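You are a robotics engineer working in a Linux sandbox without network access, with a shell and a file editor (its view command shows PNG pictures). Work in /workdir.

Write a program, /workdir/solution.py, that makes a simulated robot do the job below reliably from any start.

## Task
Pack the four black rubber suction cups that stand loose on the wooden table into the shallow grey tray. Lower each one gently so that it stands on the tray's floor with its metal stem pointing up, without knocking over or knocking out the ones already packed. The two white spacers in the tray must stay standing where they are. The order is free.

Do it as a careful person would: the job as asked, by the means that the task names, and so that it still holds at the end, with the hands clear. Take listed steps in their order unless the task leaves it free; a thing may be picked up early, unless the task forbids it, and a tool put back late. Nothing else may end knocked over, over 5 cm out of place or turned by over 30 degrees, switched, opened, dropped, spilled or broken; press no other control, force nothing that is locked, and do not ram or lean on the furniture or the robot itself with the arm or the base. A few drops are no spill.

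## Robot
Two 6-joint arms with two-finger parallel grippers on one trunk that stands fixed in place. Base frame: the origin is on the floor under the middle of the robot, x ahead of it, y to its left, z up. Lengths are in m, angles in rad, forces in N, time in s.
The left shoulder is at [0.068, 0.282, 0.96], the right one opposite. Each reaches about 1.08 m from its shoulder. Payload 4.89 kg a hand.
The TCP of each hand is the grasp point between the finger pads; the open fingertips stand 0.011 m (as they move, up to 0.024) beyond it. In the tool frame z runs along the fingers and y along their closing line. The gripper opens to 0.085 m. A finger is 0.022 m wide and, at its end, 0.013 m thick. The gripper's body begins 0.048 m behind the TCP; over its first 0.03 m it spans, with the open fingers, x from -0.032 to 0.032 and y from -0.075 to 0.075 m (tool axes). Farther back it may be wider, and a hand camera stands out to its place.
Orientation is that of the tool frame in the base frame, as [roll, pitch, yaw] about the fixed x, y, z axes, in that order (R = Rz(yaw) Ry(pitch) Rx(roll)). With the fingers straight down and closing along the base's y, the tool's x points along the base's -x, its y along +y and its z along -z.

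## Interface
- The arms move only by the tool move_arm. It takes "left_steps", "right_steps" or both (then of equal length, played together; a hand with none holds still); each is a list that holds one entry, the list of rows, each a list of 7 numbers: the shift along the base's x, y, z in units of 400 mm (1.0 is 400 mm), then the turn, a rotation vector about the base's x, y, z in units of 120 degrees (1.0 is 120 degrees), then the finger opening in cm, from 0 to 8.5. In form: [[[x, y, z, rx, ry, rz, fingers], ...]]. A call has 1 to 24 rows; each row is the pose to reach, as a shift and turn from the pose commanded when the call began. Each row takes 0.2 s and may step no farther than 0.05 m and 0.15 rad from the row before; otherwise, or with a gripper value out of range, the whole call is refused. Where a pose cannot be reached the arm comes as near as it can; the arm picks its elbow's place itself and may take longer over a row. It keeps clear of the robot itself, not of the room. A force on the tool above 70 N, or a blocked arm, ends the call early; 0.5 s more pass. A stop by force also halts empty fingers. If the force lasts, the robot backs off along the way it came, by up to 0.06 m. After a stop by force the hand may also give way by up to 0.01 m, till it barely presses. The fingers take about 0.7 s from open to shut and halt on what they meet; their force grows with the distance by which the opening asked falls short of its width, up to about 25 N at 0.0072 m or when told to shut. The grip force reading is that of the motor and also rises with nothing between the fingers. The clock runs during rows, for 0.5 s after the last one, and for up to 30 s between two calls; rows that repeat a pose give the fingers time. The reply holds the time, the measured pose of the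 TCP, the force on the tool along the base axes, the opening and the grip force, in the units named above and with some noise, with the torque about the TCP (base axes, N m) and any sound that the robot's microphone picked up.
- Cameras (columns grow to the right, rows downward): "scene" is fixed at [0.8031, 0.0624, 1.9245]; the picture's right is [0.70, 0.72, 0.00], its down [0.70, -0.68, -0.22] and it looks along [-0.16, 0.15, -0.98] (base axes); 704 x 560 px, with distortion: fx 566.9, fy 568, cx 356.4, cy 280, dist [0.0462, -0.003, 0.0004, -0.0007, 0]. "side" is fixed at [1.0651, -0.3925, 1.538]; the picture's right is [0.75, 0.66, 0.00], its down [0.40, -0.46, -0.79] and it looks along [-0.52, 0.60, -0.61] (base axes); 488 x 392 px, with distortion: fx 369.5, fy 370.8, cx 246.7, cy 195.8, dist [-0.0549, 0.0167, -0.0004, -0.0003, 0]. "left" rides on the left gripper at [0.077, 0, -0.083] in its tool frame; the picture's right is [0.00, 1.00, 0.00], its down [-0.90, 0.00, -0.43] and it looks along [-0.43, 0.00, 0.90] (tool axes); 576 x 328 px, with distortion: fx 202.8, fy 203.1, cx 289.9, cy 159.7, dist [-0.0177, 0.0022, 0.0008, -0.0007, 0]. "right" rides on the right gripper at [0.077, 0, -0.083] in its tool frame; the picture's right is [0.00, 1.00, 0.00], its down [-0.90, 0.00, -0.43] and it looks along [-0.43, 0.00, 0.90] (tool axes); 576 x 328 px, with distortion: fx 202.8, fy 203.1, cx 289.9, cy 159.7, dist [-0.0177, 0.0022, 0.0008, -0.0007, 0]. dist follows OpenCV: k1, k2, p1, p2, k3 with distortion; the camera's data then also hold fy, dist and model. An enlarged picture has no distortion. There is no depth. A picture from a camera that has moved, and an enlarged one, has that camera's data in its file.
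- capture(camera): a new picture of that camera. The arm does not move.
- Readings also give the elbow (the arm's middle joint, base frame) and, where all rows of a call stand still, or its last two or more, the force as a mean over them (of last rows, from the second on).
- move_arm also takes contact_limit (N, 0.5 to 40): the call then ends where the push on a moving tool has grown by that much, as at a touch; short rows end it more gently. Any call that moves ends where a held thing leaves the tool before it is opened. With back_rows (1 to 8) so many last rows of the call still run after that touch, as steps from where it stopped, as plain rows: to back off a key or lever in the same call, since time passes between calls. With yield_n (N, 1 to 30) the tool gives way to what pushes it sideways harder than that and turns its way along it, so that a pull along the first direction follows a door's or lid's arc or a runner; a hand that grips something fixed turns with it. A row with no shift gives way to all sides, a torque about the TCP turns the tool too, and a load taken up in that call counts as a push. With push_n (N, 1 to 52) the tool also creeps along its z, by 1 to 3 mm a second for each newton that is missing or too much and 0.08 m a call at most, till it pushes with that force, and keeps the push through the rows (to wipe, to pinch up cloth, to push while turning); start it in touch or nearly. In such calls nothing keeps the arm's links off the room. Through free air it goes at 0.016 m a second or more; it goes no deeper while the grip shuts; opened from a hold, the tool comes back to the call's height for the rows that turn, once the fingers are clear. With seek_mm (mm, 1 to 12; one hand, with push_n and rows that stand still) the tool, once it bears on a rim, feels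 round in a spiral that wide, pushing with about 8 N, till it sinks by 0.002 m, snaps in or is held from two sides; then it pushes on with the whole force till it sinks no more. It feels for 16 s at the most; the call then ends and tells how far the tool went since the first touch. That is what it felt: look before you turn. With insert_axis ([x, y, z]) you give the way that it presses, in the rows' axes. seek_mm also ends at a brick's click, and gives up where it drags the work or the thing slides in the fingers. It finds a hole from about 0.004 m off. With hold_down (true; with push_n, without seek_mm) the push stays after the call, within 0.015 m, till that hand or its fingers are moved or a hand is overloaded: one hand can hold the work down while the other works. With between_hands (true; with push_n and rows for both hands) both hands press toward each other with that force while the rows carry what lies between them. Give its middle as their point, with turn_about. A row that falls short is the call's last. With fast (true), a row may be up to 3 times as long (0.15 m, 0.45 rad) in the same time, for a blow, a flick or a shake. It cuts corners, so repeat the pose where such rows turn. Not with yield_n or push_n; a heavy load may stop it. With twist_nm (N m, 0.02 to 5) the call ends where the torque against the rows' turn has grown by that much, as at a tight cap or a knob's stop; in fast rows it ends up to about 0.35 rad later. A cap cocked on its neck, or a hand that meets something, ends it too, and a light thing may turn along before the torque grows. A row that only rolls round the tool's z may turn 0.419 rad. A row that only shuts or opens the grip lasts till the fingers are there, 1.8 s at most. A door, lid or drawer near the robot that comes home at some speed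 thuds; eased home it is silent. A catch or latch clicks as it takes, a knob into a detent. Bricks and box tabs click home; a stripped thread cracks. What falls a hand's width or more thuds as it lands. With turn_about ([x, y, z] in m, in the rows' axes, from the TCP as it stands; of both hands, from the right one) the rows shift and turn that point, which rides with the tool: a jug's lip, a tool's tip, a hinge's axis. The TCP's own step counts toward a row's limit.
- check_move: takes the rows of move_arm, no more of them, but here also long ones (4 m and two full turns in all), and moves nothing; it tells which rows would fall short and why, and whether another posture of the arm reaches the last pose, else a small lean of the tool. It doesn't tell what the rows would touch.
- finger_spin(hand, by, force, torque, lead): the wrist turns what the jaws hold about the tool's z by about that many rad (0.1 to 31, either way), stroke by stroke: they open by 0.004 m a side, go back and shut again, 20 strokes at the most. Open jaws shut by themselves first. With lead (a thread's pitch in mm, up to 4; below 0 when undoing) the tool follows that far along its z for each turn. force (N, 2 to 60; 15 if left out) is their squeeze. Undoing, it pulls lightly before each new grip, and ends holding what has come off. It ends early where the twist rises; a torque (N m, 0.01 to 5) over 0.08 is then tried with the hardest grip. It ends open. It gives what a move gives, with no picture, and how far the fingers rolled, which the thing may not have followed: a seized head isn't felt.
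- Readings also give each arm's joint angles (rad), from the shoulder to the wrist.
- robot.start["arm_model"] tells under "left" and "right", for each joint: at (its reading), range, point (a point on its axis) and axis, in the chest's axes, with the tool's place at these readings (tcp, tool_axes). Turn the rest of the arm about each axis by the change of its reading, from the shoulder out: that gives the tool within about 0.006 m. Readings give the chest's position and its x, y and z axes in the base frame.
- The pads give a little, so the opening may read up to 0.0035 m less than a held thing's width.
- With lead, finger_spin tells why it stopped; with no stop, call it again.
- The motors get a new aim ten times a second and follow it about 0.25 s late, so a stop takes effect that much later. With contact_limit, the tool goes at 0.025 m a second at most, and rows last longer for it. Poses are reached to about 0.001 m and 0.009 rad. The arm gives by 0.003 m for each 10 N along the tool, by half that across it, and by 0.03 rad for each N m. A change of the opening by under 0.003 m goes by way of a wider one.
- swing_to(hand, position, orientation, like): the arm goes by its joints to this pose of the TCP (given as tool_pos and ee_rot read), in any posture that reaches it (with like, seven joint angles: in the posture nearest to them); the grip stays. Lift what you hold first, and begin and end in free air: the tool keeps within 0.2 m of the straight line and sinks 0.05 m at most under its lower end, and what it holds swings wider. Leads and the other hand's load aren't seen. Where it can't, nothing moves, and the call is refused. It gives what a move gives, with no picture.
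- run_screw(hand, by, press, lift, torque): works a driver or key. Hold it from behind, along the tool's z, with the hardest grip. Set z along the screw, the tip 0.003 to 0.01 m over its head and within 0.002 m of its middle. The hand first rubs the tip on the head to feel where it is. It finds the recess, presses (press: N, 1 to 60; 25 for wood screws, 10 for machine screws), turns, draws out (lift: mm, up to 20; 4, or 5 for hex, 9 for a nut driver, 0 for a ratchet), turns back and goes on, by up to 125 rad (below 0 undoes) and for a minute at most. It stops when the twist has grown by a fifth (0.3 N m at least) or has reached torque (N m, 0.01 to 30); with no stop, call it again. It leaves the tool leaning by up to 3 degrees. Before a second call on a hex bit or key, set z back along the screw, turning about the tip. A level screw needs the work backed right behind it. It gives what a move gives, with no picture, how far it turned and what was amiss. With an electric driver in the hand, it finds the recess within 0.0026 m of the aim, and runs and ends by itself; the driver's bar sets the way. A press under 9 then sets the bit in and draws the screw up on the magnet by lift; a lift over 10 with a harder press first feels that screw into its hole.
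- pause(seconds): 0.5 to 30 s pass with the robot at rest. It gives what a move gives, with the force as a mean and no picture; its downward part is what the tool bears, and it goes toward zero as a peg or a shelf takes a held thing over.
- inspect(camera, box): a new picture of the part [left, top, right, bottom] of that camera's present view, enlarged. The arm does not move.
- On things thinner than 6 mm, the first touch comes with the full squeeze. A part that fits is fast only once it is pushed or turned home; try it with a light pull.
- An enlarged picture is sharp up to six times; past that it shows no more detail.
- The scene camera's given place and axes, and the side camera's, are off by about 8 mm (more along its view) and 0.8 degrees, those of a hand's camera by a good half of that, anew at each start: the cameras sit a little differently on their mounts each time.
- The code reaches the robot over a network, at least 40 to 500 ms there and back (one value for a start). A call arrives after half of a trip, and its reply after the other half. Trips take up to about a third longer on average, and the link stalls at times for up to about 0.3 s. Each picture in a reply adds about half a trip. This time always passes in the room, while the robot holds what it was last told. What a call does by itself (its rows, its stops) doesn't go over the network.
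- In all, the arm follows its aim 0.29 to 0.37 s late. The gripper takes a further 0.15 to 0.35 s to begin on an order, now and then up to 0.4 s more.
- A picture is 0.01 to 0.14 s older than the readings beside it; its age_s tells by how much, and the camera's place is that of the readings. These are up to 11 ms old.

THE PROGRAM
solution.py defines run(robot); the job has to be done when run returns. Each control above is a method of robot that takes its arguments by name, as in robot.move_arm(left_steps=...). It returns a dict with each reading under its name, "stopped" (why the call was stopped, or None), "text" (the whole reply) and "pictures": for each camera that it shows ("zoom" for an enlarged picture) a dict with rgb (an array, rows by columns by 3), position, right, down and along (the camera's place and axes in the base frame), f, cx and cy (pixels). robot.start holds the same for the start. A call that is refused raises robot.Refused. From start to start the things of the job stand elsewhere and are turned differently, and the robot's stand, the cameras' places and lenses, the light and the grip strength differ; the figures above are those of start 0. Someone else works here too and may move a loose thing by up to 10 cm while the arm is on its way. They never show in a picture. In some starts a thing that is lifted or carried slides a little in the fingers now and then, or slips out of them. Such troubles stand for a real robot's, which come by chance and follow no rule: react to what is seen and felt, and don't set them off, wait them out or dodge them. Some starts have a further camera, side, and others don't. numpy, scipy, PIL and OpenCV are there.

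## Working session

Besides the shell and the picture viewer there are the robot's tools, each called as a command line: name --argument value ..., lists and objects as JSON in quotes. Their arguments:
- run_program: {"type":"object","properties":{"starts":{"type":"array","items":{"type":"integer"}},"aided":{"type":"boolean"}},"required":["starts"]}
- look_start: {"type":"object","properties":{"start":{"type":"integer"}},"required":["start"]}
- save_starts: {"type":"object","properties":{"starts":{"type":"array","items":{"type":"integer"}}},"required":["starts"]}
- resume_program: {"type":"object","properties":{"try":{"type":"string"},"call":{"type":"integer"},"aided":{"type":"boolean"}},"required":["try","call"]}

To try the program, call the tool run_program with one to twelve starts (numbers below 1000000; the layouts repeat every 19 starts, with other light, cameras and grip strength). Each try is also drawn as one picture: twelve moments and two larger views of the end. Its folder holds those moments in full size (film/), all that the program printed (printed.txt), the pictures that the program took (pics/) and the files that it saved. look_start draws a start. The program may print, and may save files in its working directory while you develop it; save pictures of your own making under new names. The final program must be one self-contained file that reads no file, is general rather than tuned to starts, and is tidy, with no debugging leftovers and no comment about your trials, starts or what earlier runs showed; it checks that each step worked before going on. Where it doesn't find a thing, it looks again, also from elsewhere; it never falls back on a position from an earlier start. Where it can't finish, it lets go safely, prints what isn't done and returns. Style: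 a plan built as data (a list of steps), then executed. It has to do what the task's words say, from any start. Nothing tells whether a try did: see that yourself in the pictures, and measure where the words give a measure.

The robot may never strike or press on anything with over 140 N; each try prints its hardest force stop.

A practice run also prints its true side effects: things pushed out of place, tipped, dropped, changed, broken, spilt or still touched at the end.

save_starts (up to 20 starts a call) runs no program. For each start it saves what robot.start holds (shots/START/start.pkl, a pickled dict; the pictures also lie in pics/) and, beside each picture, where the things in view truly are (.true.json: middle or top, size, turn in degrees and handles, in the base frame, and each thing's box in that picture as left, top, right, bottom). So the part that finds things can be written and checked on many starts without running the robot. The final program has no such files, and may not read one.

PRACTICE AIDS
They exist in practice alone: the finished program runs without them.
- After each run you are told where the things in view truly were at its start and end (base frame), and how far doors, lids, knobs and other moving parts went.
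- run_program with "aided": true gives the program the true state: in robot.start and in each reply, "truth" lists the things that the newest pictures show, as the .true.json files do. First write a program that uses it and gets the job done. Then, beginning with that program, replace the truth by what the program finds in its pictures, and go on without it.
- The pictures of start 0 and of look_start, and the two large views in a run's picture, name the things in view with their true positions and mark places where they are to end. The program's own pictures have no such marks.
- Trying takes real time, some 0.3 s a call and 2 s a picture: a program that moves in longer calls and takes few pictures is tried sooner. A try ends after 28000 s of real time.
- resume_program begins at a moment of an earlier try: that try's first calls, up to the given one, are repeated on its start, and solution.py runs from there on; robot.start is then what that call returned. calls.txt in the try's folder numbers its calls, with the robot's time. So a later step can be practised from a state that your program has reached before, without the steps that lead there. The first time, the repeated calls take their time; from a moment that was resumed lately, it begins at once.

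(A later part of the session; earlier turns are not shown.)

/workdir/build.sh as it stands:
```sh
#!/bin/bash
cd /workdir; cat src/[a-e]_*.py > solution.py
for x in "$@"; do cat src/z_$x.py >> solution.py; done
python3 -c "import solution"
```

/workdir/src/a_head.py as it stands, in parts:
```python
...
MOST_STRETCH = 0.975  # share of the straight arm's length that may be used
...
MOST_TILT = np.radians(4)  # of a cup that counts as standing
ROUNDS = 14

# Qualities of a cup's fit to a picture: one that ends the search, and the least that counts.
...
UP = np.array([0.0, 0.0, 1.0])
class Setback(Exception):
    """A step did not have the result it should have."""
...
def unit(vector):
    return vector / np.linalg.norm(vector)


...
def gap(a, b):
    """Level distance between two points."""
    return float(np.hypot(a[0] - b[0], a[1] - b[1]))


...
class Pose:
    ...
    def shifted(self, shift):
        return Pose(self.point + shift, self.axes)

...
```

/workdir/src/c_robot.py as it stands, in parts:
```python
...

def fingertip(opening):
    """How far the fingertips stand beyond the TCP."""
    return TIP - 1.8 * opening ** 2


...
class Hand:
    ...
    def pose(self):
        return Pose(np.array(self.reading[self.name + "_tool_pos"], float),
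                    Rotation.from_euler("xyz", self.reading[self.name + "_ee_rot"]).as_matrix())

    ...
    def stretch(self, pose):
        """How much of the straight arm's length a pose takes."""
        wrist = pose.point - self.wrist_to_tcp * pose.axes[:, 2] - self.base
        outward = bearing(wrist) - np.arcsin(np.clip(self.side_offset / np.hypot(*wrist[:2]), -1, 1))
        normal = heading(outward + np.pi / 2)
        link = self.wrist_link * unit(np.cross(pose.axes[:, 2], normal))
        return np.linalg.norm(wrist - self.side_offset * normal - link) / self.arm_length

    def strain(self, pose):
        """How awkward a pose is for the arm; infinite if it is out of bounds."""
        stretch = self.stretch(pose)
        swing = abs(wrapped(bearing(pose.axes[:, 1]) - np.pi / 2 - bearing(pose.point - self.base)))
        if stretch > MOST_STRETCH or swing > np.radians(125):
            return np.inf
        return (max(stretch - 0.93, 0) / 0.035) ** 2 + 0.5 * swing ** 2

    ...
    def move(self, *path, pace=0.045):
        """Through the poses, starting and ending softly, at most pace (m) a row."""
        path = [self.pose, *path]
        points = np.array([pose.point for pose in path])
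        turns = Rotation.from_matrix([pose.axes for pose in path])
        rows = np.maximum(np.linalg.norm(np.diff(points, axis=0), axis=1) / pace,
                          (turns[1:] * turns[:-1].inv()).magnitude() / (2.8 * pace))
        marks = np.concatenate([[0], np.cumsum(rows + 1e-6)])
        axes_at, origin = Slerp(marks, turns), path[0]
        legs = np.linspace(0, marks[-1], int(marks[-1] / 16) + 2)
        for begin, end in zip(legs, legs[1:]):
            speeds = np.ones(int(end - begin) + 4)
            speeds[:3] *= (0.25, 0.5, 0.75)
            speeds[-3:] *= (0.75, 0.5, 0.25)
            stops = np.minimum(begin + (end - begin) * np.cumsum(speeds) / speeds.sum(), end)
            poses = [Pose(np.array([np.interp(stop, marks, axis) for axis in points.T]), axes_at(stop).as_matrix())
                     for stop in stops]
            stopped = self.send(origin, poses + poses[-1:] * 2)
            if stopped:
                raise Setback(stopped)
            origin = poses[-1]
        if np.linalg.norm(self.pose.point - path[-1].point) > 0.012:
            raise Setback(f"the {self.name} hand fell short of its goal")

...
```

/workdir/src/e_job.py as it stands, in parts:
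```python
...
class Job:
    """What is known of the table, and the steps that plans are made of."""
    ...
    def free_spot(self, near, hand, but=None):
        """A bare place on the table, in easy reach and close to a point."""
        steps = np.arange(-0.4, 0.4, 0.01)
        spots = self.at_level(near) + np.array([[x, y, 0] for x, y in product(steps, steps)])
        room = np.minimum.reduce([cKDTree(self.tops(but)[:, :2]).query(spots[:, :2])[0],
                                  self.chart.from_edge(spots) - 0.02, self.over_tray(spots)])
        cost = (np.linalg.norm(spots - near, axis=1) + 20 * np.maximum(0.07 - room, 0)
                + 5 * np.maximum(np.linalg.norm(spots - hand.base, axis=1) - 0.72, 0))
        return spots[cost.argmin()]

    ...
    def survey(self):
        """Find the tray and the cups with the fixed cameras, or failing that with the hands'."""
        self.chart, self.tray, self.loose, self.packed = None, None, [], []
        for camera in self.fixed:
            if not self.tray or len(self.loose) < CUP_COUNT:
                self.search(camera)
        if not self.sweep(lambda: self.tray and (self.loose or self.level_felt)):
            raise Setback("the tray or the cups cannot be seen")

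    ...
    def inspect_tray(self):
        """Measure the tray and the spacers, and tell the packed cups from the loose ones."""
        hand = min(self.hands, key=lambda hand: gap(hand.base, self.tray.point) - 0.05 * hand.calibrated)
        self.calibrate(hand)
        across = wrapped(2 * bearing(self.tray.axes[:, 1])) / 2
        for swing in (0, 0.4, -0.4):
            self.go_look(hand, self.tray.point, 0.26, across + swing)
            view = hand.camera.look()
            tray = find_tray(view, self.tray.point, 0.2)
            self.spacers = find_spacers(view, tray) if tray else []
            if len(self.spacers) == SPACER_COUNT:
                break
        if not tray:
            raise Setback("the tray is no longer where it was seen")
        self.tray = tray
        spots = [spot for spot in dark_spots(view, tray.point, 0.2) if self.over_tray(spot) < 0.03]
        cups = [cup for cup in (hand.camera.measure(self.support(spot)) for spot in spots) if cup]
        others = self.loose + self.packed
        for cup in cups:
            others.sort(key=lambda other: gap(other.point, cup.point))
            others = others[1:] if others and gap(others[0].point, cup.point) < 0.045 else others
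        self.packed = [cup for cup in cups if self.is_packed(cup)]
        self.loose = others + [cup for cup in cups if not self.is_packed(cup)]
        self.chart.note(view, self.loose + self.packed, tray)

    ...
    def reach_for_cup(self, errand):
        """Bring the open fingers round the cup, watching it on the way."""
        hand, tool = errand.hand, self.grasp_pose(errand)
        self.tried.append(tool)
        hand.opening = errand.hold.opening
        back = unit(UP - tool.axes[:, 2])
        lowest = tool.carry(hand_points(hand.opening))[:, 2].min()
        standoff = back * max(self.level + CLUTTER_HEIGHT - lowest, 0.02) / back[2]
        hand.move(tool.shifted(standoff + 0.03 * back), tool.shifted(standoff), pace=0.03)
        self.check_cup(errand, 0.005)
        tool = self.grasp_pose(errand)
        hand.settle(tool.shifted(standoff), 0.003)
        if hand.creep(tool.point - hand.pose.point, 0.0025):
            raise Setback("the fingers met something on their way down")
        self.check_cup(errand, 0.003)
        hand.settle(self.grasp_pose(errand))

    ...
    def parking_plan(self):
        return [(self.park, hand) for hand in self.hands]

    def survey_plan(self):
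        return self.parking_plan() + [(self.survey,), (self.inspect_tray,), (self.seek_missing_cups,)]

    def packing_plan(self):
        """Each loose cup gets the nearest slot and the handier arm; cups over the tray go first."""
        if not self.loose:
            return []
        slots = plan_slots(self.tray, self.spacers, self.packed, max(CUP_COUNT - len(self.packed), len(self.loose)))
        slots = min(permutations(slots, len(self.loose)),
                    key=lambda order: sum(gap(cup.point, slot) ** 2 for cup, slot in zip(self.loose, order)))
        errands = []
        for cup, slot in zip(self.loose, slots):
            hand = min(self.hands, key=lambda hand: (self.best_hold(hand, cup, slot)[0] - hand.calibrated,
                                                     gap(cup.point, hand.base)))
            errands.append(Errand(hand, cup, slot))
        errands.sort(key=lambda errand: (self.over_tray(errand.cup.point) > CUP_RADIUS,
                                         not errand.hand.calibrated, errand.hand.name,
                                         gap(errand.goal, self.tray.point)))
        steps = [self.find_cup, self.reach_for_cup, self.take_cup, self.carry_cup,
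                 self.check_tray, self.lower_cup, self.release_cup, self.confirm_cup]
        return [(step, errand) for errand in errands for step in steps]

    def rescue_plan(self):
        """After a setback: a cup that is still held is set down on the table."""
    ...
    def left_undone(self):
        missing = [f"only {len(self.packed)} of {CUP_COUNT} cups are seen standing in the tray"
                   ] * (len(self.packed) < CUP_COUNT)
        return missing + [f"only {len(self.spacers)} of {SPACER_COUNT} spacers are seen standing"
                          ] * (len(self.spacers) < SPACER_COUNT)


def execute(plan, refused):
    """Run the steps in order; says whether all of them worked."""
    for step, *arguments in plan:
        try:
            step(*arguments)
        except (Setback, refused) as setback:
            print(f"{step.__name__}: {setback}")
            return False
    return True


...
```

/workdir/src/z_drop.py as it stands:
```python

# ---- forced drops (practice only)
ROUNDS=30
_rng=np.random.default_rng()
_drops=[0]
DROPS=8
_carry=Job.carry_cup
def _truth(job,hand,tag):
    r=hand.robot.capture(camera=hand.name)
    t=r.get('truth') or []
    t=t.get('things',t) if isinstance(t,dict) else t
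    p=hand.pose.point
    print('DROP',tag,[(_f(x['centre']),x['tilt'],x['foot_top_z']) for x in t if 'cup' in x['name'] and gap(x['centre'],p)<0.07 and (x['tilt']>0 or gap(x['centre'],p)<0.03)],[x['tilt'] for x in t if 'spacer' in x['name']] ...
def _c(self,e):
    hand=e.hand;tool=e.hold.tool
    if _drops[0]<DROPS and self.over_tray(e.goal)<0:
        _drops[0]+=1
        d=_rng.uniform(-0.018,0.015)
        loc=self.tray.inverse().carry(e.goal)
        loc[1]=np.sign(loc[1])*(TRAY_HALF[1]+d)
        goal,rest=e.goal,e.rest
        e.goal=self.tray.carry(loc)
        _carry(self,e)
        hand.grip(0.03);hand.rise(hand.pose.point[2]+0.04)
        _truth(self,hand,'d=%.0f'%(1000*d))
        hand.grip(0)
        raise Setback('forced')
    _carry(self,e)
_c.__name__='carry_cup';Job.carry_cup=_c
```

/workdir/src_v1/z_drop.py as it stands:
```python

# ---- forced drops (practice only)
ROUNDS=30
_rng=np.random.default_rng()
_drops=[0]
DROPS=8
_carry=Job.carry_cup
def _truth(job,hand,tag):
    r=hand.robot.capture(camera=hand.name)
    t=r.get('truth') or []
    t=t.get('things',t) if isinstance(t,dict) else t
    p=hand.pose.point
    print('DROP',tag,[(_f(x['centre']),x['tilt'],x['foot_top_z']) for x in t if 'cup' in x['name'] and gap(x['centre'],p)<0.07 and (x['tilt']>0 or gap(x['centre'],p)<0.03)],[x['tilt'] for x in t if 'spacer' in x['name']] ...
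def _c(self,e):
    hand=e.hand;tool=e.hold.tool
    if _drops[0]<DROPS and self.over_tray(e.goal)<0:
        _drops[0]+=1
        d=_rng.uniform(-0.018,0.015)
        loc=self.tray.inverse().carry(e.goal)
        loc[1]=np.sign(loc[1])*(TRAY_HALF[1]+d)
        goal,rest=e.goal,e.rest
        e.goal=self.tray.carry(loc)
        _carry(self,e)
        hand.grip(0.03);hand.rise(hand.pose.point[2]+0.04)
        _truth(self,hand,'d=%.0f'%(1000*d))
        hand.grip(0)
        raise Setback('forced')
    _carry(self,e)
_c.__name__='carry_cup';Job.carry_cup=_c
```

run_program --starts '[4]' --aided true

```text
start 4: the program ran to its end; ended at 1953 s after 969 calls; force stops 0; side effects: cup on the floor; cup was dropped, not set down; picture: runs/010_start4/film.png
truly, at the start (base frame, m): spare suction cup middle [0.742, 0.342, 0.934], turned 21.0 degrees; seal tray top [0.678, 0.05, 0.924], turned -90.0 degrees; spare suction cup middle [0.823, 0.373, 0.934], turned 29.0 degrees; spare suction cup middle [0.683, -0.141, 0.934], turned -3.0 degrees; spare suction cup middle [0.571, -0.243, 0.934], turned 79.0 degrees; white nylon spacer middle [0.703, 0.135, 0.936], turned -90.0 degrees; white nylon spacer middle [0.653, -0.035, 0.936], turned -90.0 degrees; brass thumb nut middle [0.658, -0.27, 0.928], turned -90.0 degrees; grey seal tray middle [0.678, 0.05, 0.927], turned -90.0 degrees
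truly, at the end (base frame, m): spare suction cup middle [0.696, 0.068, 0.938], turned -119.0 degrees; seal tray top [0.678, 0.049, 0.924], turned -90.0 degrees; spare suction cup middle [0.659, 0.106, 0.938], turned -105.0 degrees; spare suction cup middle [0.696, -0.009, 0.938], turned 10.0 degrees; spare suction cup middle [0.861, 0.105, 0.014], turned -136.0 degrees; white nylon spacer middle [0.703, 0.134, 0.936], turned -90.0 degrees; white nylon spacer middle [0.653, -0.036, 0.936], turned -90.0 degrees; brass thumb nut middle [0.658, -0.27, 0.928], turned -90.0 degrees
truly, parts that move: roller wheel turns from 0 (shut) to 360 (open) degrees: 0 at the start, 0 to 0 on the way, 0 at the end
DROP lay [] [0, 0]
carry_cup: forced
carry_cup: stopped in row 11 (left hand): the arm was blocked (forearm on something outside); the commanded pose is now the measured one
carry_cup: stopped in row 4 (left hand): the arm was blocked (forearm on something outside); the commanded pose is now the measured one
carry_cup: stopped in row 4 (left hand): the arm was blocked (forearm on something outside); the commanded pose is now the measured one
carry_cup: stopped in row 11 (left hand): the arm was blocked (forearm on something outside); the commanded pose is now the measured one
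carry_cup: stopped in row 5 (left hand): the arm was blocked (forearm on something outside); the commanded pose is now the measured one
carry_cup: stopped in row 4 (left hand): the arm was blocked (forearm on something outside); the commanded pose is now the measured one
confirm_cup: the cup is not seen standing where it was put
reach_for_cup: the left hand fell short of its goal
seek_missing_cups: a cup cannot be found
seek_missing_cups: a cup cannot be found
seek_missing_cups: a cup cannot be found
seek_missing_cups: a cup cannot be found
seek_missing_cups: a cup cannot be found
seek_missing_cups: a cup cannot be found
seek_missing_cups: a cup cannot be found
seek_missing_cups: a cup cannot be found
seek_missing_cups: a cup cannot be found
seek_missing_cups: a cup cannot be found
seek_missing_cups: a cup cannot be found
seek_missing_cups: a cup cannot be found
seek_missing_cups: a cup cannot be found
seek_missing_cups: a cup cannot be found
seek_missing_cups: a cup cannot be found
seek_missing_cups: a cup cannot be found
seek_missing_cups: a cup cannot be found
seek_missing_cups: a cup cannot be found
seek_missing_cups: a cup cannot be found
seek_missing_cups: a cup cannot be found
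seek_missing_cups: a cup cannot be found
seek_missing_cups: a cup cannot be found
seek_missing_cups: a cup cannot be found
Not done: only 3 of 4 cups are seen standing in the tray
```

```bash
cd /workdir && grep -v "measure scene\|packing_plan" runs/010_start4/trace.txt | cut -c1-220 | sed -n 14,135p
```

```text
DROP lay [] [0, 0]
carry_cup: forced
    measure side [543.9, 146.0, 920.1] -> None q0.02
survey clock 86.3 cpu 5.1 level 0.9201 tray [681.5, 52.6, 920.1] 89.6 spacers [[701.9, 134.3], [651.9, -35.7]] loose [[685.7, -140.4], [830.8, 378.6], [748.8, 347.8]] packed 0
inspect_tray clock 97.2 cpu 0.8 level 0.9201 tray [676.8, 49.8, 920.1] 90.1 spacers [[701.8, 134.8], [651.8, -35.2]] loose [[685.7, -140.4], [830.8, 378.6], [748.8, 347.8]] packed 0
    measure left [820.8, 372.6, 920.1] -> [822.0, 372.4, 920.2] t0.2 y60 q1.00
find_cup clock 105.6 cpu 0.6 left [868.0, 376.9, 1036.6] w30.0 F[-0.8, 0.7, -0.1] w10 slant 0 lean 0 goal [694.9, 69.3, 924.1] stretch 0.851 0.810
    measure left [822.0, 372.4, 920.1] -> [821.9, 372.3, 921.4] t0.6 y0 q1.00
    measure left [821.9, 372.3, 920.1] -> [821.9, 372.1, 921.1] t0.5 y0 q0.97
reach_for_cup clock 114.9 cpu 0.5 left [821.5, 372.5, 963.9] w30.0 F[0.4, -1.4, -0.5] err [-0.4, 0.4, 0.6]
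take_cup clock 117.0 cpu 0.0 left [821.5, 372.5, 964.0] w10.3 F[0.4, 0.4, 0.4]
carry_cup: stopped in row 11 (left hand): the arm was blocked (forearm on something outside); the commanded pose is now the measured one
divert clock 126.8 cpu 0.0 left [732.4, 402.9, 1057.7] w10.3 F[-0.5, -0.3, 2.0]
    route [[755, 440, 946], [751, 440, 946], [743, 438, 946], [734, 436, 946], [726, 434, 946], [722, 433, 946]] max z 0.946
carry_cup clock 128.9 cpu 0.6 left [732.1, 403.3, 1058.2] w10.3 F[1.0, -0.9, -1.5]
carry_cup: stopped in row 4 (left hand): the arm was blocked (forearm on something outside); the commanded pose is now the measured one
divert clock 128.9 cpu 0.0 left [732.1, 403.3, 1058.2] w10.3 F[1.0, -0.9, -1.5]
    route [[754, 441, 946], [751, 440, 946], [743, 438, 946], [733, 436, 946], [725, 434, 946], [722, 433, 946]] max z 0.946
carry_cup clock 130.9 cpu 0.5 left [730.8, 403.7, 1060.6] w10.3 F[0.2, -1.4, -0.1]
carry_cup: stopped in row 4 (left hand): the arm was blocked (forearm on something outside); the commanded pose is now the measured one
    measure side [543.9, 146.0, 920.1] -> None q0.02
    measure side [77.9, -742.0, 920.1] -> None q0.34
survey clock 137.6 cpu 8.9 level 0.9201 tray [681.5, 52.6, 920.1] 89.6 spacers [[701.8, 134.8], [651.8, -35.2]] loose [[772.3, 460.0], [685.7, -140.4], [748.8, 347.7]] packed 0
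inspect_tray clock 152.7 cpu 0.9 level 0.9201 tray [676.7, 49.9, 920.1] 90.0 spacers [[701.7, 134.9], [651.7, -35.1]] loose [[772.3, 460.0], [685.7, -140.4], [748.8, 347.7]] packed 0
    measure left [738.8, 341.7, 920.1] -> [741.2, 341.7, 920.3] t0.3 y50 q1.00
find_cup clock 161.5 cpu 0.7 left [786.2, 342.9, 1033.3] w29.7 F[-0.1, -0.6, 0.0] w10 slant 0 lean 0 goal [694.7, 69.4, 924.1] stretch 0.761 0.810
    measure left [741.2, 341.7, 920.1] -> [740.9, 341.3, 921.4] t0.6 y52 q1.00
    measure left [740.9, 341.3, 920.1] -> [741.1, 340.9, 921.1] t0.4 y52 q0.95
reach_for_cup clock 170.9 cpu 0.5 left [741.5, 341.0, 962.8] w29.7 F[0.1, 0.3, -0.2] err [0.4, 0.1, -0.5]
take_cup clock 172.8 cpu 0.0 left [741.5, 341.0, 962.9] w10.2 F[-1.0, 0.5, -0.3]
carry_cup: stopped in row 11 (left hand): the arm was blocked (forearm on something outside); the commanded pose is now the measured one
divert clock 182.2 cpu 0.0 left [742.1, 308.1, 1057.7] w10.2 F[0.5, -0.3, -1.0]
    route [[768, 342, 946], [766, 338, 946], [759, 330, 946], [751, 320, 946], [745, 312, 946], [742, 308, 946]] max z 0.946
carry_cup clock 184.2 cpu 0.4 left [740.7, 308.5, 1058.4] w10.2 F[-0.4, 0.6, -0.3]
carry_cup: stopped in row 5 (left hand): the arm was blocked (forearm on something outside); the commanded pose is now the measured one
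divert clock 184.2 cpu 0.0 left [740.7, 308.5, 1058.4] w10.2 F[-0.4, 0.6, -0.3]
    route [[767, 342, 946], [764, 338, 946], [758, 330, 946], [750, 320, 946], [743, 312, 946], [741, 309, 946]] max z 0.946
carry_cup clock 186.1 cpu 0.5 left [740.1, 308.5, 1060.8] w10.2 F[-0.2, -0.3, -0.1]
carry_cup: stopped in row 4 (left hand): the arm was blocked (forearm on something outside); the commanded pose is now the measured one
    measure side [543.9, 146.0, 920.1] -> None q0.03
    measure side [77.9, -742.0, 920.1] -> None q0.27
survey clock 192.8 cpu 9.7 level 0.9201 tray [681.5, 52.6, 920.1] 89.6 spacers [[701.7, 134.9], [651.7, -35.1]] loose [[772.3, 460.0], [685.7, -140.4], [861.6, 392.7]] packed 0
inspect_tray clock 208.5 cpu 0.9 level 0.9201 tray [676.8, 49.5, 920.1] 90.0 spacers [[701.8, 134.5], [651.8, -35.5]] loose [[772.3, 460.0], [685.7, -140.4], [861.6, 392.7]] packed 0
    measure left [847.6, 386.7, 920.1] -> [852.7, 387.0, 920.2] t0.3 y26 q1.00
find_cup clock 217.1 cpu 0.8 left [878.9, 392.4, 1039.8] w30.0 F[-0.8, -0.2, 0.3] w10 slant 0 lean 0 goal [694.8, 69.1, 924.1] stretch 0.886 0.810
    measure left [852.7, 387.0, 920.1] -> [852.4, 386.4, 921.0] t0.5 y26 q1.00
    measure left [852.4, 386.4, 920.1] -> [852.4, 386.3, 921.2] t0.5 y28 q0.96
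reach_for_cup clock 225.0 cpu 0.6 left [851.9, 386.5, 962.4] w30.0 F[-0.2, -0.2, -0.4] err [-0.5, 0.2, -0.9]
take_cup clock 227.4 cpu 0.0 left [851.9, 386.4, 962.6] w10.3 F[1.2, 1.0, 0.7]
    route [[852, 386, 946], [782, 257, 946], [770, 166, 946], [777, 109, 946], [765, 78, 946], [695, 69, 946]] max z 0.946
carry_cup clock 243.3 cpu 0.5 left [694.4, 69.7, 988.5] w10.3 F[0.2, -0.2, -0.6]
check_tray clock 243.3 cpu 0.5 left [694.4, 69.7, 988.5] w10.3 F[0.2, -0.2, -0.6]
lower_cup clock 250.3 cpu 0.0 left [694.6, 68.7, 966.6] w10.3 F[-0.2, -0.9, 0.1] err [0.3, -0.7, 0.0]
release_cup clock 254.5 cpu 0.0 left [694.4, 68.9, 1017.0] w26.1 F[0.7, 0.5, -0.8]
    measure left [694.8, 69.1, 924.1] -> [695.4, 67.6, 925.6] t1.1 y30 q1.00
confirm_cup clock 254.5 cpu 0.3 left [694.4, 68.9, 1017.0] w26.1 F[0.7, 0.5, -0.8]
    measure left [768.3, 454.0, 920.1] -> [763.5, 452.3, 938.1] t117.0 y21 q1.00
find_cup clock 258.9 cpu 1.6 left [811.0, 463.2, 1034.1] w30.2 F[0.8, 0.1, 0.3] w38 slant 116 lean 97 goal [710.9, 280.1, 920.1] stretch 0.889 0.847
    measure left [763.5, 452.3, 920.1] -> [763.5, 451.8, 938.3] t116.7 y4 q1.00
    measure left [763.5, 451.8, 920.1] -> [763.7, 451.8, 937.7] t117.1 y29 q1.00
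reach_for_cup clock 267.8 cpu 0.9 left [768.0, 455.1, 953.8] w52.0 F[0.1, 1.3, 0.9] err [-0.9, 0.5, -0.0]
take_cup clock 270.8 cpu 0.0 left [768.0, 455.1, 953.8] w37.6 F[-0.6, 0.8, -0.8]
    route [[763, 453, 946], [758, 435, 946], [745, 392, 946], [729, 341, 946], [716, 298, 946], [711, 280, 946]] max z 0.946
carry_cup clock 278.1 cpu 0.7 left [714.7, 278.3, 980.6] w37.6 F[0.1, 0.0, 0.3]
check_tray clock 278.1 cpu 0.0 left [714.7, 278.3, 980.6] w37.6 F[0.1, 0.0, 0.3]
lower_cup clock 285.1 cpu 0.0 left [716.1, 280.0, 953.7] w37.6 F[-0.2, -0.2, 1.0] err [0.3, 1.0, 0.4]
release_cup clock 289.3 cpu 0.0 left [716.4, 279.1, 1004.4] w48.2 F[0.8, -0.4, 0.5]
    measure left [710.9, 280.1, 920.1] -> [710.8, 280.9, 938.5] t116.7 y51 q1.00
confirm_cup clock 289.3 cpu 1.0 left [716.4, 279.1, 1004.4] w48.2 F[0.8, -0.4, 0.5]
confirm_cup: the cup is not seen standing where it was put
    measure side [543.9, 146.0, 920.1] -> None q0.03
    measure side [77.9, -742.0, 920.1] -> None q0.39
survey clock 296.4 cpu 10.2 level 0.9201 tray [681.5, 52.6, 920.1] 89.6 spacers [[701.8, 134.5], [651.8, -35.5]] loose [[685.7, -140.4], [700.2, 71.1], [718.4, 286.7]] packed 0
    measure left [690.8, 67.4, 924.1] -> [695.5, 67.8, 924.3] t0.3 y32 q1.00
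inspect_tray clock 312.7 cpu 1.3 level 0.9201 tray [676.8, 49.4, 920.1] 90.1 spacers [[701.8, 134.4], [651.8, -35.6]] loose [[685.7, -140.4], [718.4, 286.7]] packed 1
    measure left [716.4, 278.7, 920.1] -> [710.8, 281.0, 938.8] t117.0 y40 q1.00
find_cup clock 320.3 cpu 1.6 left [753.5, 277.9, 1032.9] w30.0 F[-0.2, 0.2, -0.6] w38 slant 35 lean 76 goal [684.7, 233.8, 920.1] stretch 0.966 0.495
reach_for_cup clock 325.9 cpu 0.0 left [746.5, 275.8, 1004.6] w52.2 F[-0.1, -0.4, -1.4] err [21.0, -2.2, 56.2]
reach_for_cup: the left hand fell short of its goal
    measure side [543.9, 146.0, 920.1] -> None q0.03
    measure side [77.9, -742.0, 920.1] -> None q0.31
survey clock 331.9 cpu 10.2 level 0.9201 tray [681.5, 52.6, 920.1] 89.6 spacers [[701.8, 134.4], [651.8, -35.6]] loose [[685.7, -140.4], [700.2, 71.1], [718.3, 286.7]] packed 0
    measure left [692.9, 65.9, 924.1] -> [695.3, 67.9, 924.4] t0.3 y32 q1.00
inspect_tray clock 348.0 cpu 1.2 level 0.9201 tray [676.9, 49.9, 920.1] 90.0 spacers [[701.9, 134.9], [651.9, -35.1]] loose [[685.7, -140.4], [718.3, 286.7]] packed 1
    measure left [716.3, 278.7, 920.1] -> [711.0, 281.1, 938.5] t116.8 y11 q1.00
find_cup clock 355.7 cpu 1.5 left [755.4, 283.3, 1033.4] w30.2 F[0.3, 0.4, 1.1] w38 slant 35 lean 76 goal [684.9, 234.0, 920.1] stretch 0.965 0.495
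    measure left [711.0, 281.1, 920.1] -> [711.5, 280.6, 937.2] t117.5 y38 q0.98
    measure left [711.5, 280.6, 920.1] -> [711.4, 280.4, 937.8] t117.4 y36 q0.99
reach_for_cup clock 372.7 cpu 1.0 left [725.2, 278.1, 947.8] w51.9 F[-0.6, 0.5, 0.0] err [-0.8, 0.9, 0.3]
take_cup clock 374.6 cpu 0.0 left [725.3, 278.1, 947.9] w37.6 F[0.1, 1.0, 0.4]
    route [[712, 281, 946], [709, 276, 946], [702, 265, 946], [694, 251, 946], [688, 239, 946], [685, 234, 946]] max z 0.946
carry_cup clock 385.4 cpu 0.3 left [676.6, 236.0, 971.9] w37.6 F[-0.3, 0.1, -0.5]
check_tray clock 385.4 cpu 0.0 left [676.6, 236.0, 971.9] w37.6 F[-0.3, 0.1, -0.5]
lower_cup clock 392.3 cpu 0.0 left [677.3, 236.3, 946.0] w37.6 F[0.4, -0.5, 1.2] err [0.1, -0.0, -0.3]
release_cup clock 396.5 cpu 0.0 left [677.1, 237.7, 996.4] w47.7 F[0.0, -0.6, -0.2]
    measure left [684.9, 234.0, 920.1] -> [679.2, 233.5, 921.1] t0.1 y16 q1.00
confirm_cup clock 396.5 cpu 0.2 left [677.1, 237.7, 996.4] w47.7 F[0.0, -0.6, -0.2]
    measure left [677.7, -138.4, 920.1] -> [682.2, -141.5, 920.2] t0.3 y28 q1.00
find_cup clock 402.8 cpu 0.8 left [697.4, -153.2, 1037.5] w30.0 F[0.6, 0.2, -0.3] w10 slant 0 lean 0 goal [695.4, -8.9, 924.1] stretch 0.938 0.858
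    measure left [682.2, -141.5, 920.1] -> [682.1, -141.6, 921.2] t0.4 y30 q1.00
    measure left [682.1, -141.6, 920.1] -> [681.8, -141.5, 921.4] t0.4 y28 q0.95
reach_for_cup clock 409.9 cpu 0.5 left [682.3, -140.8, 963.2] w30.0 F[0.2, 0.1, 0.4] err [0.5, 0.7, -0.1]
take_cup clock 412.2 cpu 0.0 left [682.3, -140.7, 963.2] w10.4 F[-0.4, 0.1, 0.6]
    route [[682, -141, 946], [709, -101, 946], [716, -66, 946], [710, -36, 946], [700, -16, 946], [695, -9, 946]] max z 0.946
carry_cup clock 418.3 cpu 0.4 left [695.0, -8.3, 990.2] w10.4 F[-0.9, 0.4, -0.6]
check_tray clock 418.3 cpu 0.5 left [695.0, -8.3, 990.2] w10.4 F[-0.9, 0.4, -0.6]
lower_cup clock 425.7 cpu 0.0 left [695.1, -8.5, 967.4] w10.4 F[-0.1, -0.2, 0.4] err [-0.2, 0.4, 0.2]
release_cup clock 430.2 cpu 0.0 left [695.1, -9.5, 1016.4] w26.0 F[-0.3, 0.1, 0.7]
    measure left [695.4, -8.9, 924.1] -> [695.1, -10.0, 924.9] t1.0 y42 q1.00
confirm_cup clock 430.2 cpu 0.2 left [695.1, -9.5, 1016.4] w26.0 F[-0.3, 0.1, 0.7]
    measure side [543.9, 146.0, 920.1] -> None q0.02
survey clock 435.5 cpu 5.4 level 0.9201 tray [681.6, 52.0, 920.1] 89.6 spacers [[701.9, 134.9], [651.9, -35.1]] loose [[699.5, -7.6], [700.3, 70.6], [686.1, 238.9]] packed 0
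    measure left [690.7, -8.5, 924.1] -> [695.2, -9.9, 923.8] t0.1 y40 q1.00
    measure left [690.7, 65.5, 924.1] -> [695.4, 67.2, 924.1] t0.3 y32 q1.00
inspect_tray clock 446.7 cpu 1.3 level 0.9201 tray [676.7, 49.5, 920.1] 90.0 spacers [[701.7, 133.5], [651.7, -35.5]] loose [[686.1, 238.9]] packed 2
    measure left [678.1, 232.9, 920.1] -> [679.8, 233.1, 920.2] t0.1 y20 q1.00
find_cup clock 453.3 cpu 0.7 left [722.6, 229.2, 1035.0] w30.0 F[-0.5, 1.0, 0.7] w10 slant 0 lean 0 goal [658.6, 105.9, 924.1] stretch 0.718 0.753
    measure left [679.8, 233.1, 920.1] -> [680.0, 233.2, 921.4] t0.6 y18 q1.00
    measure left [680.0, 233.2, 920.1] -> [679.5, 233.1, 921.5] t0.5 y18 q0.96
reach_for_cup clock 467.2 cpu 0.6 left [680.1, 233.4, 962.8] w30.0 F[0.1, 0.2, -1.0] err [0.6, 0.3, -0.5]
take_cup clock 469.1 cpu 0.0 left [680.1, 233.4, 962.9] w10.9 F[-0.1, 0.3, -0.2]
    route [[680, 234, 946], [662, 223, 946], [649, 198, 946], [643, 165, 946], [645, 132, 946], [659, 106, 946]] max z 0.946
```

View /workdir/runs/010_start4/film.png

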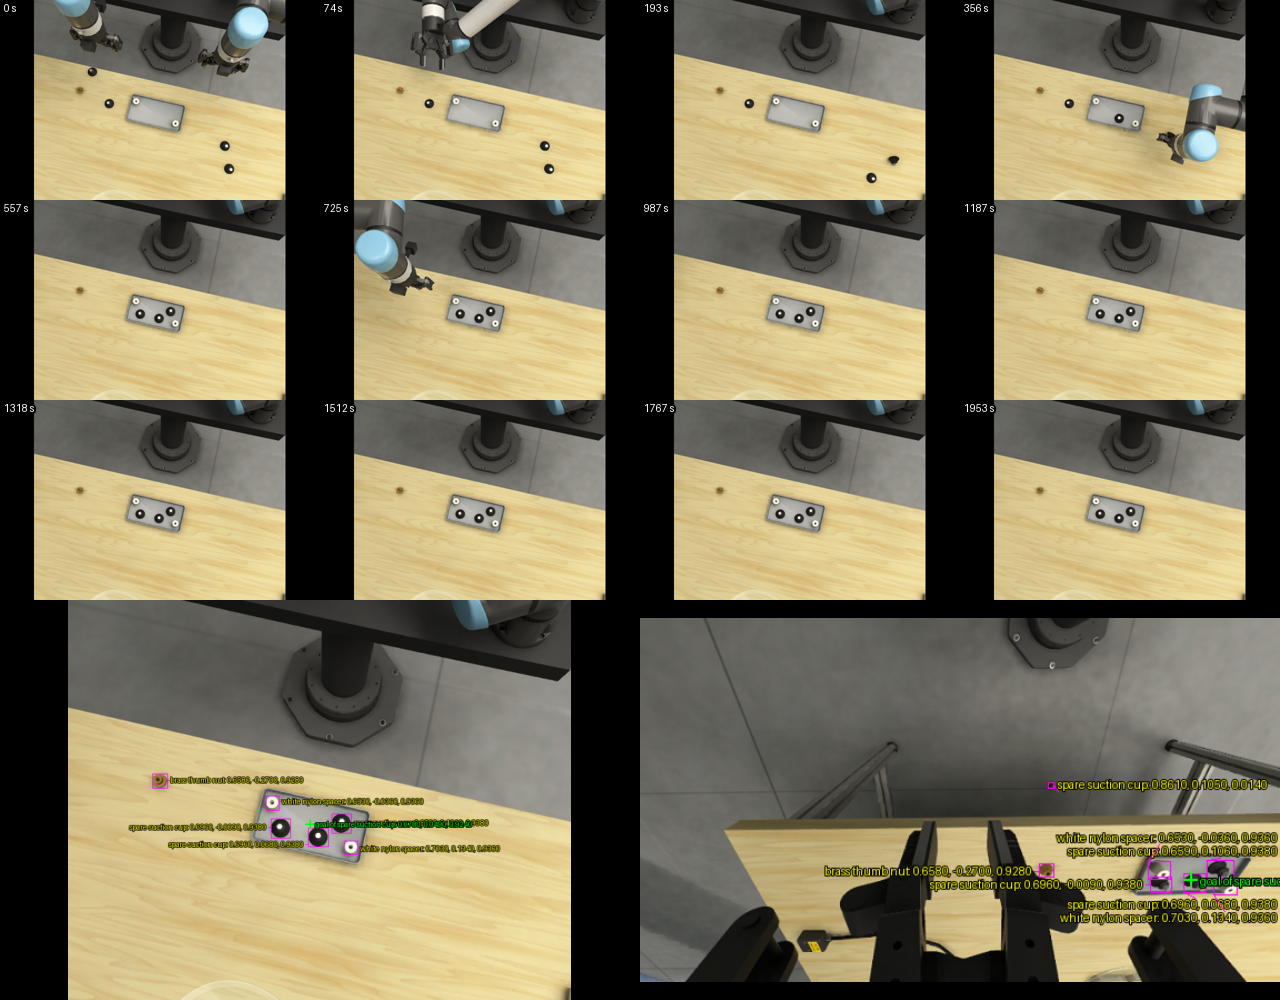

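```bash
cd /workdir && cat > ed.py <<'EOF'
def sub(path,old,new):
    s=open(path).read();assert s.count(old)==1,(path,old,s.count(old));open(path,'w').write(s.replace(old,new))
def between(path,a,b,new):
    s=open(path).read();i=s.index(a);j=s.index(b,i) if b else len(s);open(path,'w').write(s[:i]+new+s[j:])
A,B,C,D,E=['src/%s.py'%n for n in 'a_head b_vision c_robot d_plan e_job'.split()]
EOF
python3 - <<'EOF'
from ed import *
sub(C,'''            if stopped:
                return True
''','''            if stopped and "left the tool" in stopped:
                raise Setback(stopped)
            if stopped:
                return True
''')
sub(C,'''        if stretch > MOST_STRETCH or swing > np.radians(125):
''','''        if stretch > MOST_STRETCH or swing > np.radians(125) or self.stretch(pose.shifted(0.06 * way_out(pose))) > 0.99:
''')
sub(C,'def fingertip(','''def way_out(tool):
    """The direction from which the fingers come to a hold: between straight up and along them."""
    return unit(UP - tool.axes[:, 2])


def fingertip(''')
sub(E,"        back = unit(UP - tool.axes[:, 2])\n","        back = way_out(tool)\n")
sub(E,"- 0.72, 0))","- 0.68, 0))")
sub(E,"key=lambda hand: gap(hand.base, self.tray.point) - 0.05 * hand.calibrated)","key=lambda hand: (not hand.calibrated, gap(hand.base, self.tray.point)))")
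sub(E,"(self.loose or self.level_felt))","(self.loose or any(hand.calibrated for hand in self.hands)))")
between(E,'def execute(',None,'''def execute(plan):
    """Run the steps in order; says whether all of them worked."""
    for step, *arguments in plan:
        try:
            step(*arguments)
        except Exception as setback:  # a refused call or an unreadable picture is a setback too
            print(f"{step.__name__}: {setback}")
            return False
    return True


def run(robot):
    job, failed_surveys = Job(robot), 0
    for _ in range(ROUNDS):
        failed_surveys = 0 if execute(job.survey_plan()) else failed_surveys + 1
        if not failed_surveys and job.loose:
            execute(job.packing_plan())
        elif failed_surveys in (0, MOST_FAILED_SURVEYS):
            break
        for _ in range(2):
            execute(job.rescue_plan())
        if job.carrying:
            execute([(job.let_go, job.carrying)])
    execute(job.parking_plan())
    undone = job.left_undone()
    print("Not done: " + "; ".join(undone) if undone else "All four cups stand in the tray.")
''')
sub(E,'''        if not self.loose:
            return []
''','')
sub(A,"ROUNDS = 14\n","ROUNDS = 16  # of survey and plan\nMOST_FAILED_SURVEYS = 4  # in a row\n")
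EOF
sed -i 's/DROPS=8/DROPS=6/' src/z_drop.py; ./build.sh dev drop
```

```text
(no output)
```

run_program --starts '[2,9,17,10]' --aided true

```text
start 2: the program ran to its end; ended at 501 s after 251 calls; force stops 0; side effects: none; picture: runs/011_start2/film.png
truly, at the start (base frame, m): spare suction cup middle [0.625, -0.14, 0.934], turned 38.0 degrees; seal tray top [0.8, -0.227, 0.924], turned -90.0 degrees; spare suction cup middle [0.65, 0.074, 0.934], turned -73.0 degrees; spare suction cup middle [0.679, -0.381, 0.934], turned 27.0 degrees; spare suction cup middle [0.775, -0.611, 0.934], turned -121.0 degrees; white nylon spacer middle [0.825, -0.142, 0.936], turned -90.0 degrees; white nylon spacer middle [0.775, -0.312, 0.936], turned -90.0 degrees; brass thumb nut middle [0.78, -0.547, 0.928], turned -90.0 degrees
truly, at the end (base frame, m): spare suction cup middle [0.819, -0.212, 0.938], turned 46.0 degrees; seal tray top [0.8, -0.229, 0.924], turned -90.0 degrees; spare suction cup middle [0.785, -0.174, 0.938], turned -71.0 degrees; spare suction cup middle [0.784, -0.252, 0.938], turned 41.0 degrees; spare suction cup middle [0.821, -0.289, 0.938], turned -79.0 degrees; white nylon spacer middle [0.825, -0.143, 0.936], turned -90.0 degrees; white nylon spacer middle [0.775, -0.313, 0.936], turned -90.0 degrees
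DROP d=-5 [([853.0, -213.0, 948.0], 0, [0.934, 0.962])] [0, 0]
carry_cup: forced
DROP d=-9 [([840.0, -209.0, 944.0], 22, [0.921, 0.967])] [0, 0]
carry_cup: forced
DROP d=-10 [([839.0, -211.0, 944.0], 21, [0.922, 0.966])] [0, 0]
carry_cup: forced
DROP d=7 [([869.0, -211.0, 942.0], 31, [0.916, 0.968])] [0, 0]
carry_cup: forced
DROP d=7 [([869.0, -212.0, 942.0], 32, [0.916, 0.968])] [0, 0]
carry_cup: forced
DROP d=-2 [([854.0, -213.0, 948.0], 0, [0.934, 0.962])] [0, 0]
carry_cup: forced
All four cups stand in the tray.

start 9: the program ran to its end; ended at 486 s after 248 calls; force stops 0; side effects: none; picture: runs/011_start9/film.png
truly, at the start (base frame, m): spare suction cup middle [0.765, 0.397, 0.934], turned 70.0 degrees; seal tray top [0.75, 0.088, 0.924], turned -90.0 degrees; spare suction cup middle [0.592, 0.301, 0.934], turned 138.0 degrees; spare suction cup middle [0.849, -0.063, 0.934], turned 70.0 degrees; spare suction cup middle [0.85, 0.006, 0.934], turned 113.0 degrees; white nylon spacer middle [0.775, 0.173, 0.936], turned -90.0 degrees; white nylon spacer middle [0.725, 0.003, 0.936], turned -90.0 degrees; brass thumb nut middle [0.73, -0.232, 0.928], turned -90.0 degrees; grey seal tray middle [0.75, 0.088, 0.927], turned -90.0 degrees
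truly, at the end (base frame, m): spare suction cup middle [0.77, 0.104, 0.938], turned 66.0 degrees; seal tray top [0.749, 0.088, 0.924], turned -90.0 degrees; spare suction cup middle [0.734, 0.141, 0.938], turned 142.0 degrees; spare suction cup middle [0.771, 0.024, 0.938], turned 75.0 degrees; spare suction cup middle [0.733, 0.065, 0.938], turned 125.0 degrees; white nylon spacer middle [0.775, 0.173, 0.936], turned -90.0 degrees; white nylon spacer middle [0.724, 0.003, 0.936], turned -90.0 degrees
truly, parts that move: roller wheel turns from 0 (shut) to 360 (open) degrees: 0 at the start, 0 to 0 on the way, 0 at the end
DROP d=1 [([818.0, 104.0, 942.0], 33, [0.917, 0.967])] [0, 0]
carry_cup: forced
DROP d=-3 [([803.0, 104.0, 948.0], 0, [0.934, 0.962])] [0, 0]
carry_cup: forced
DROP d=-15 [([786.0, 102.0, 943.0], 19, [0.922, 0.965])] [0, 0]
carry_cup: forced
DROP d=-5 [([802.0, 103.0, 948.0], 0, [0.934, 0.962])] [0, 0]
carry_cup: forced
DROP d=-18 [([785.0, 102.0, 943.0], 18, [0.922, 0.964])] [0, 0]
carry_cup: forced
DROP d=-10 [([790.0, 101.0, 944.0], 23, [0.921, 0.967])] [0, 0]
carry_cup: forced
All four cups stand in the tray.

start 17: the program ran to its end; ended at 590 s after 264 calls; force stops 0; side effects: none; picture: runs/011_start17/film.png
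truly, at the start (base frame, m): spare suction cup middle [0.909, 0.24, 0.934], turned -89.0 degrees; seal tray top [0.8, -0.097, 0.924], turned -90.0 degrees; spare suction cup middle [0.842, 0.248, 0.934], turned 142.0 degrees; spare suction cup middle [0.719, -0.541, 0.934], turned 157.0 degrees; spare suction cup middle [0.816, -0.477, 0.934], turned 0.0 degrees; white nylon spacer middle [0.825, -0.012, 0.936], turned -90.0 degrees; white nylon spacer middle [0.775, -0.182, 0.936], turned -90.0 degrees; brass thumb nut middle [0.78, -0.417, 0.928], turned -90.0 degrees
truly, at the end (base frame, m): spare suction cup middle [0.819, -0.081, 0.938], turned -124.0 degrees; seal tray top [0.8, -0.096, 0.924], turned -90.0 degrees; spare suction cup middle [0.784, -0.042, 0.938], turned 132.0 degrees; spare suction cup middle [0.784, -0.119, 0.938], turned -68.0 degrees; spare suction cup middle [0.821, -0.158, 0.938], turned 48.0 degrees; white nylon spacer middle [0.825, -0.011, 0.936], turned -90.0 degrees; white nylon spacer middle [0.775, -0.181, 0.936], turned -90.0 degrees
truly, parts that move: roller wheel turns from 0 (shut) to 360 (open) degrees: 0 at the start, 0 to 0 on the way, 0 at the end
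DROP d=3 [([732.0, -120.0, 942.0], 33, [0.919, 0.965])] [0, 0]
carry_cup: forced
DROP d=4 [([732.0, -118.0, 942.0], 33, [0.919, 0.965])] [0, 0]
carry_cup: forced
DROP d=-15 [([767.0, -118.0, 943.0], 17, [0.923, 0.963])] [0, 0]
carry_cup: forced
DROP d=-13 [([764.0, -121.0, 943.0], 19, [0.923, 0.963])] [0, 0]
carry_cup: forced
DROP d=10 [([732.0, -121.0, 942.0], 31, [0.916, 0.967])] [0, 0]
carry_cup: forced
DROP d=-5 [([760.0, -120.0, 944.0], 23, [0.922, 0.967])] [0, 0]
carry_cup: forced
All four cups stand in the tray.

start 10: the program ran to its end; ended at 536 s after 280 calls; force stops 0; side effects: none; picture: runs/011_start10/film.png
truly, at the start (base frame, m): spare suction cup middle [0.894, 0.409, 0.934], turned 151.0 degrees; seal tray top [0.75, 0.2, 0.924], turned -90.0 degrees; spare suction cup middle [0.658, 0.216, 0.934], turned 168.0 degrees; spare suction cup middle [0.871, -0.038, 0.934], turned -159.0 degrees; spare suction cup middle [0.762, -0.025, 0.934], turned 28.0 degrees; white nylon spacer middle [0.775, 0.285, 0.936], turned -90.0 degrees; white nylon spacer middle [0.725, 0.115, 0.936], turned -90.0 degrees; brass thumb nut middle [0.73, -0.12, 0.928], turned -90.0 degrees; grey seal tray middle [0.75, 0.2, 0.927], turned -90.0 degrees
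truly, at the end (base frame, m): spare suction cup middle [0.767, 0.218, 0.938], turned 133.0 degrees; seal tray top [0.749, 0.198, 0.924], turned -90.0 degrees; spare suction cup middle [0.73, 0.255, 0.938], turned -164.0 degrees; spare suction cup middle [0.769, 0.138, 0.938], turned -157.0 degrees; spare suction cup middle [0.73, 0.178, 0.938], turned 70.0 degrees; white nylon spacer middle [0.774, 0.283, 0.936], turned -90.0 degrees; white nylon spacer middle [0.724, 0.114, 0.936], turned -90.0 degrees
truly, parts that move: roller wheel turns from 0 (shut) to 360 (open) degrees: 0 at the start, 0 to 0 on the way, 0 at the end
DROP d=6 [([819.0, 218.0, 942.0], 32, [0.916, 0.968])] [0, 0]
carry_cup: forced
DROP d=-12 [([788.0, 217.0, 944.0], 21, [0.921, 0.967])] [0, 0]
carry_cup: forced
DROP d=12 [([818.0, 215.0, 942.0], 32, [0.916, 0.968])] [0, 0]
carry_cup: forced
DROP d=4 [([818.0, 218.0, 942.0], 33, [0.916, 0.968])] [0, 0]
carry_cup: forced
DROP d=-15 [([786.0, 216.0, 943.0], 19, [0.921, 0.965])] [0, 0]
carry_cup: forced
DROP d=7 [([818.0, 218.0, 942.0], 32, [0.916, 0.968])] [0, 0]
carry_cup: forced
carry_cup: stopped in row 9 (left hand): the held thing left the tool; the commanded pose is now the measured one
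All four cups stand in the tray.
```

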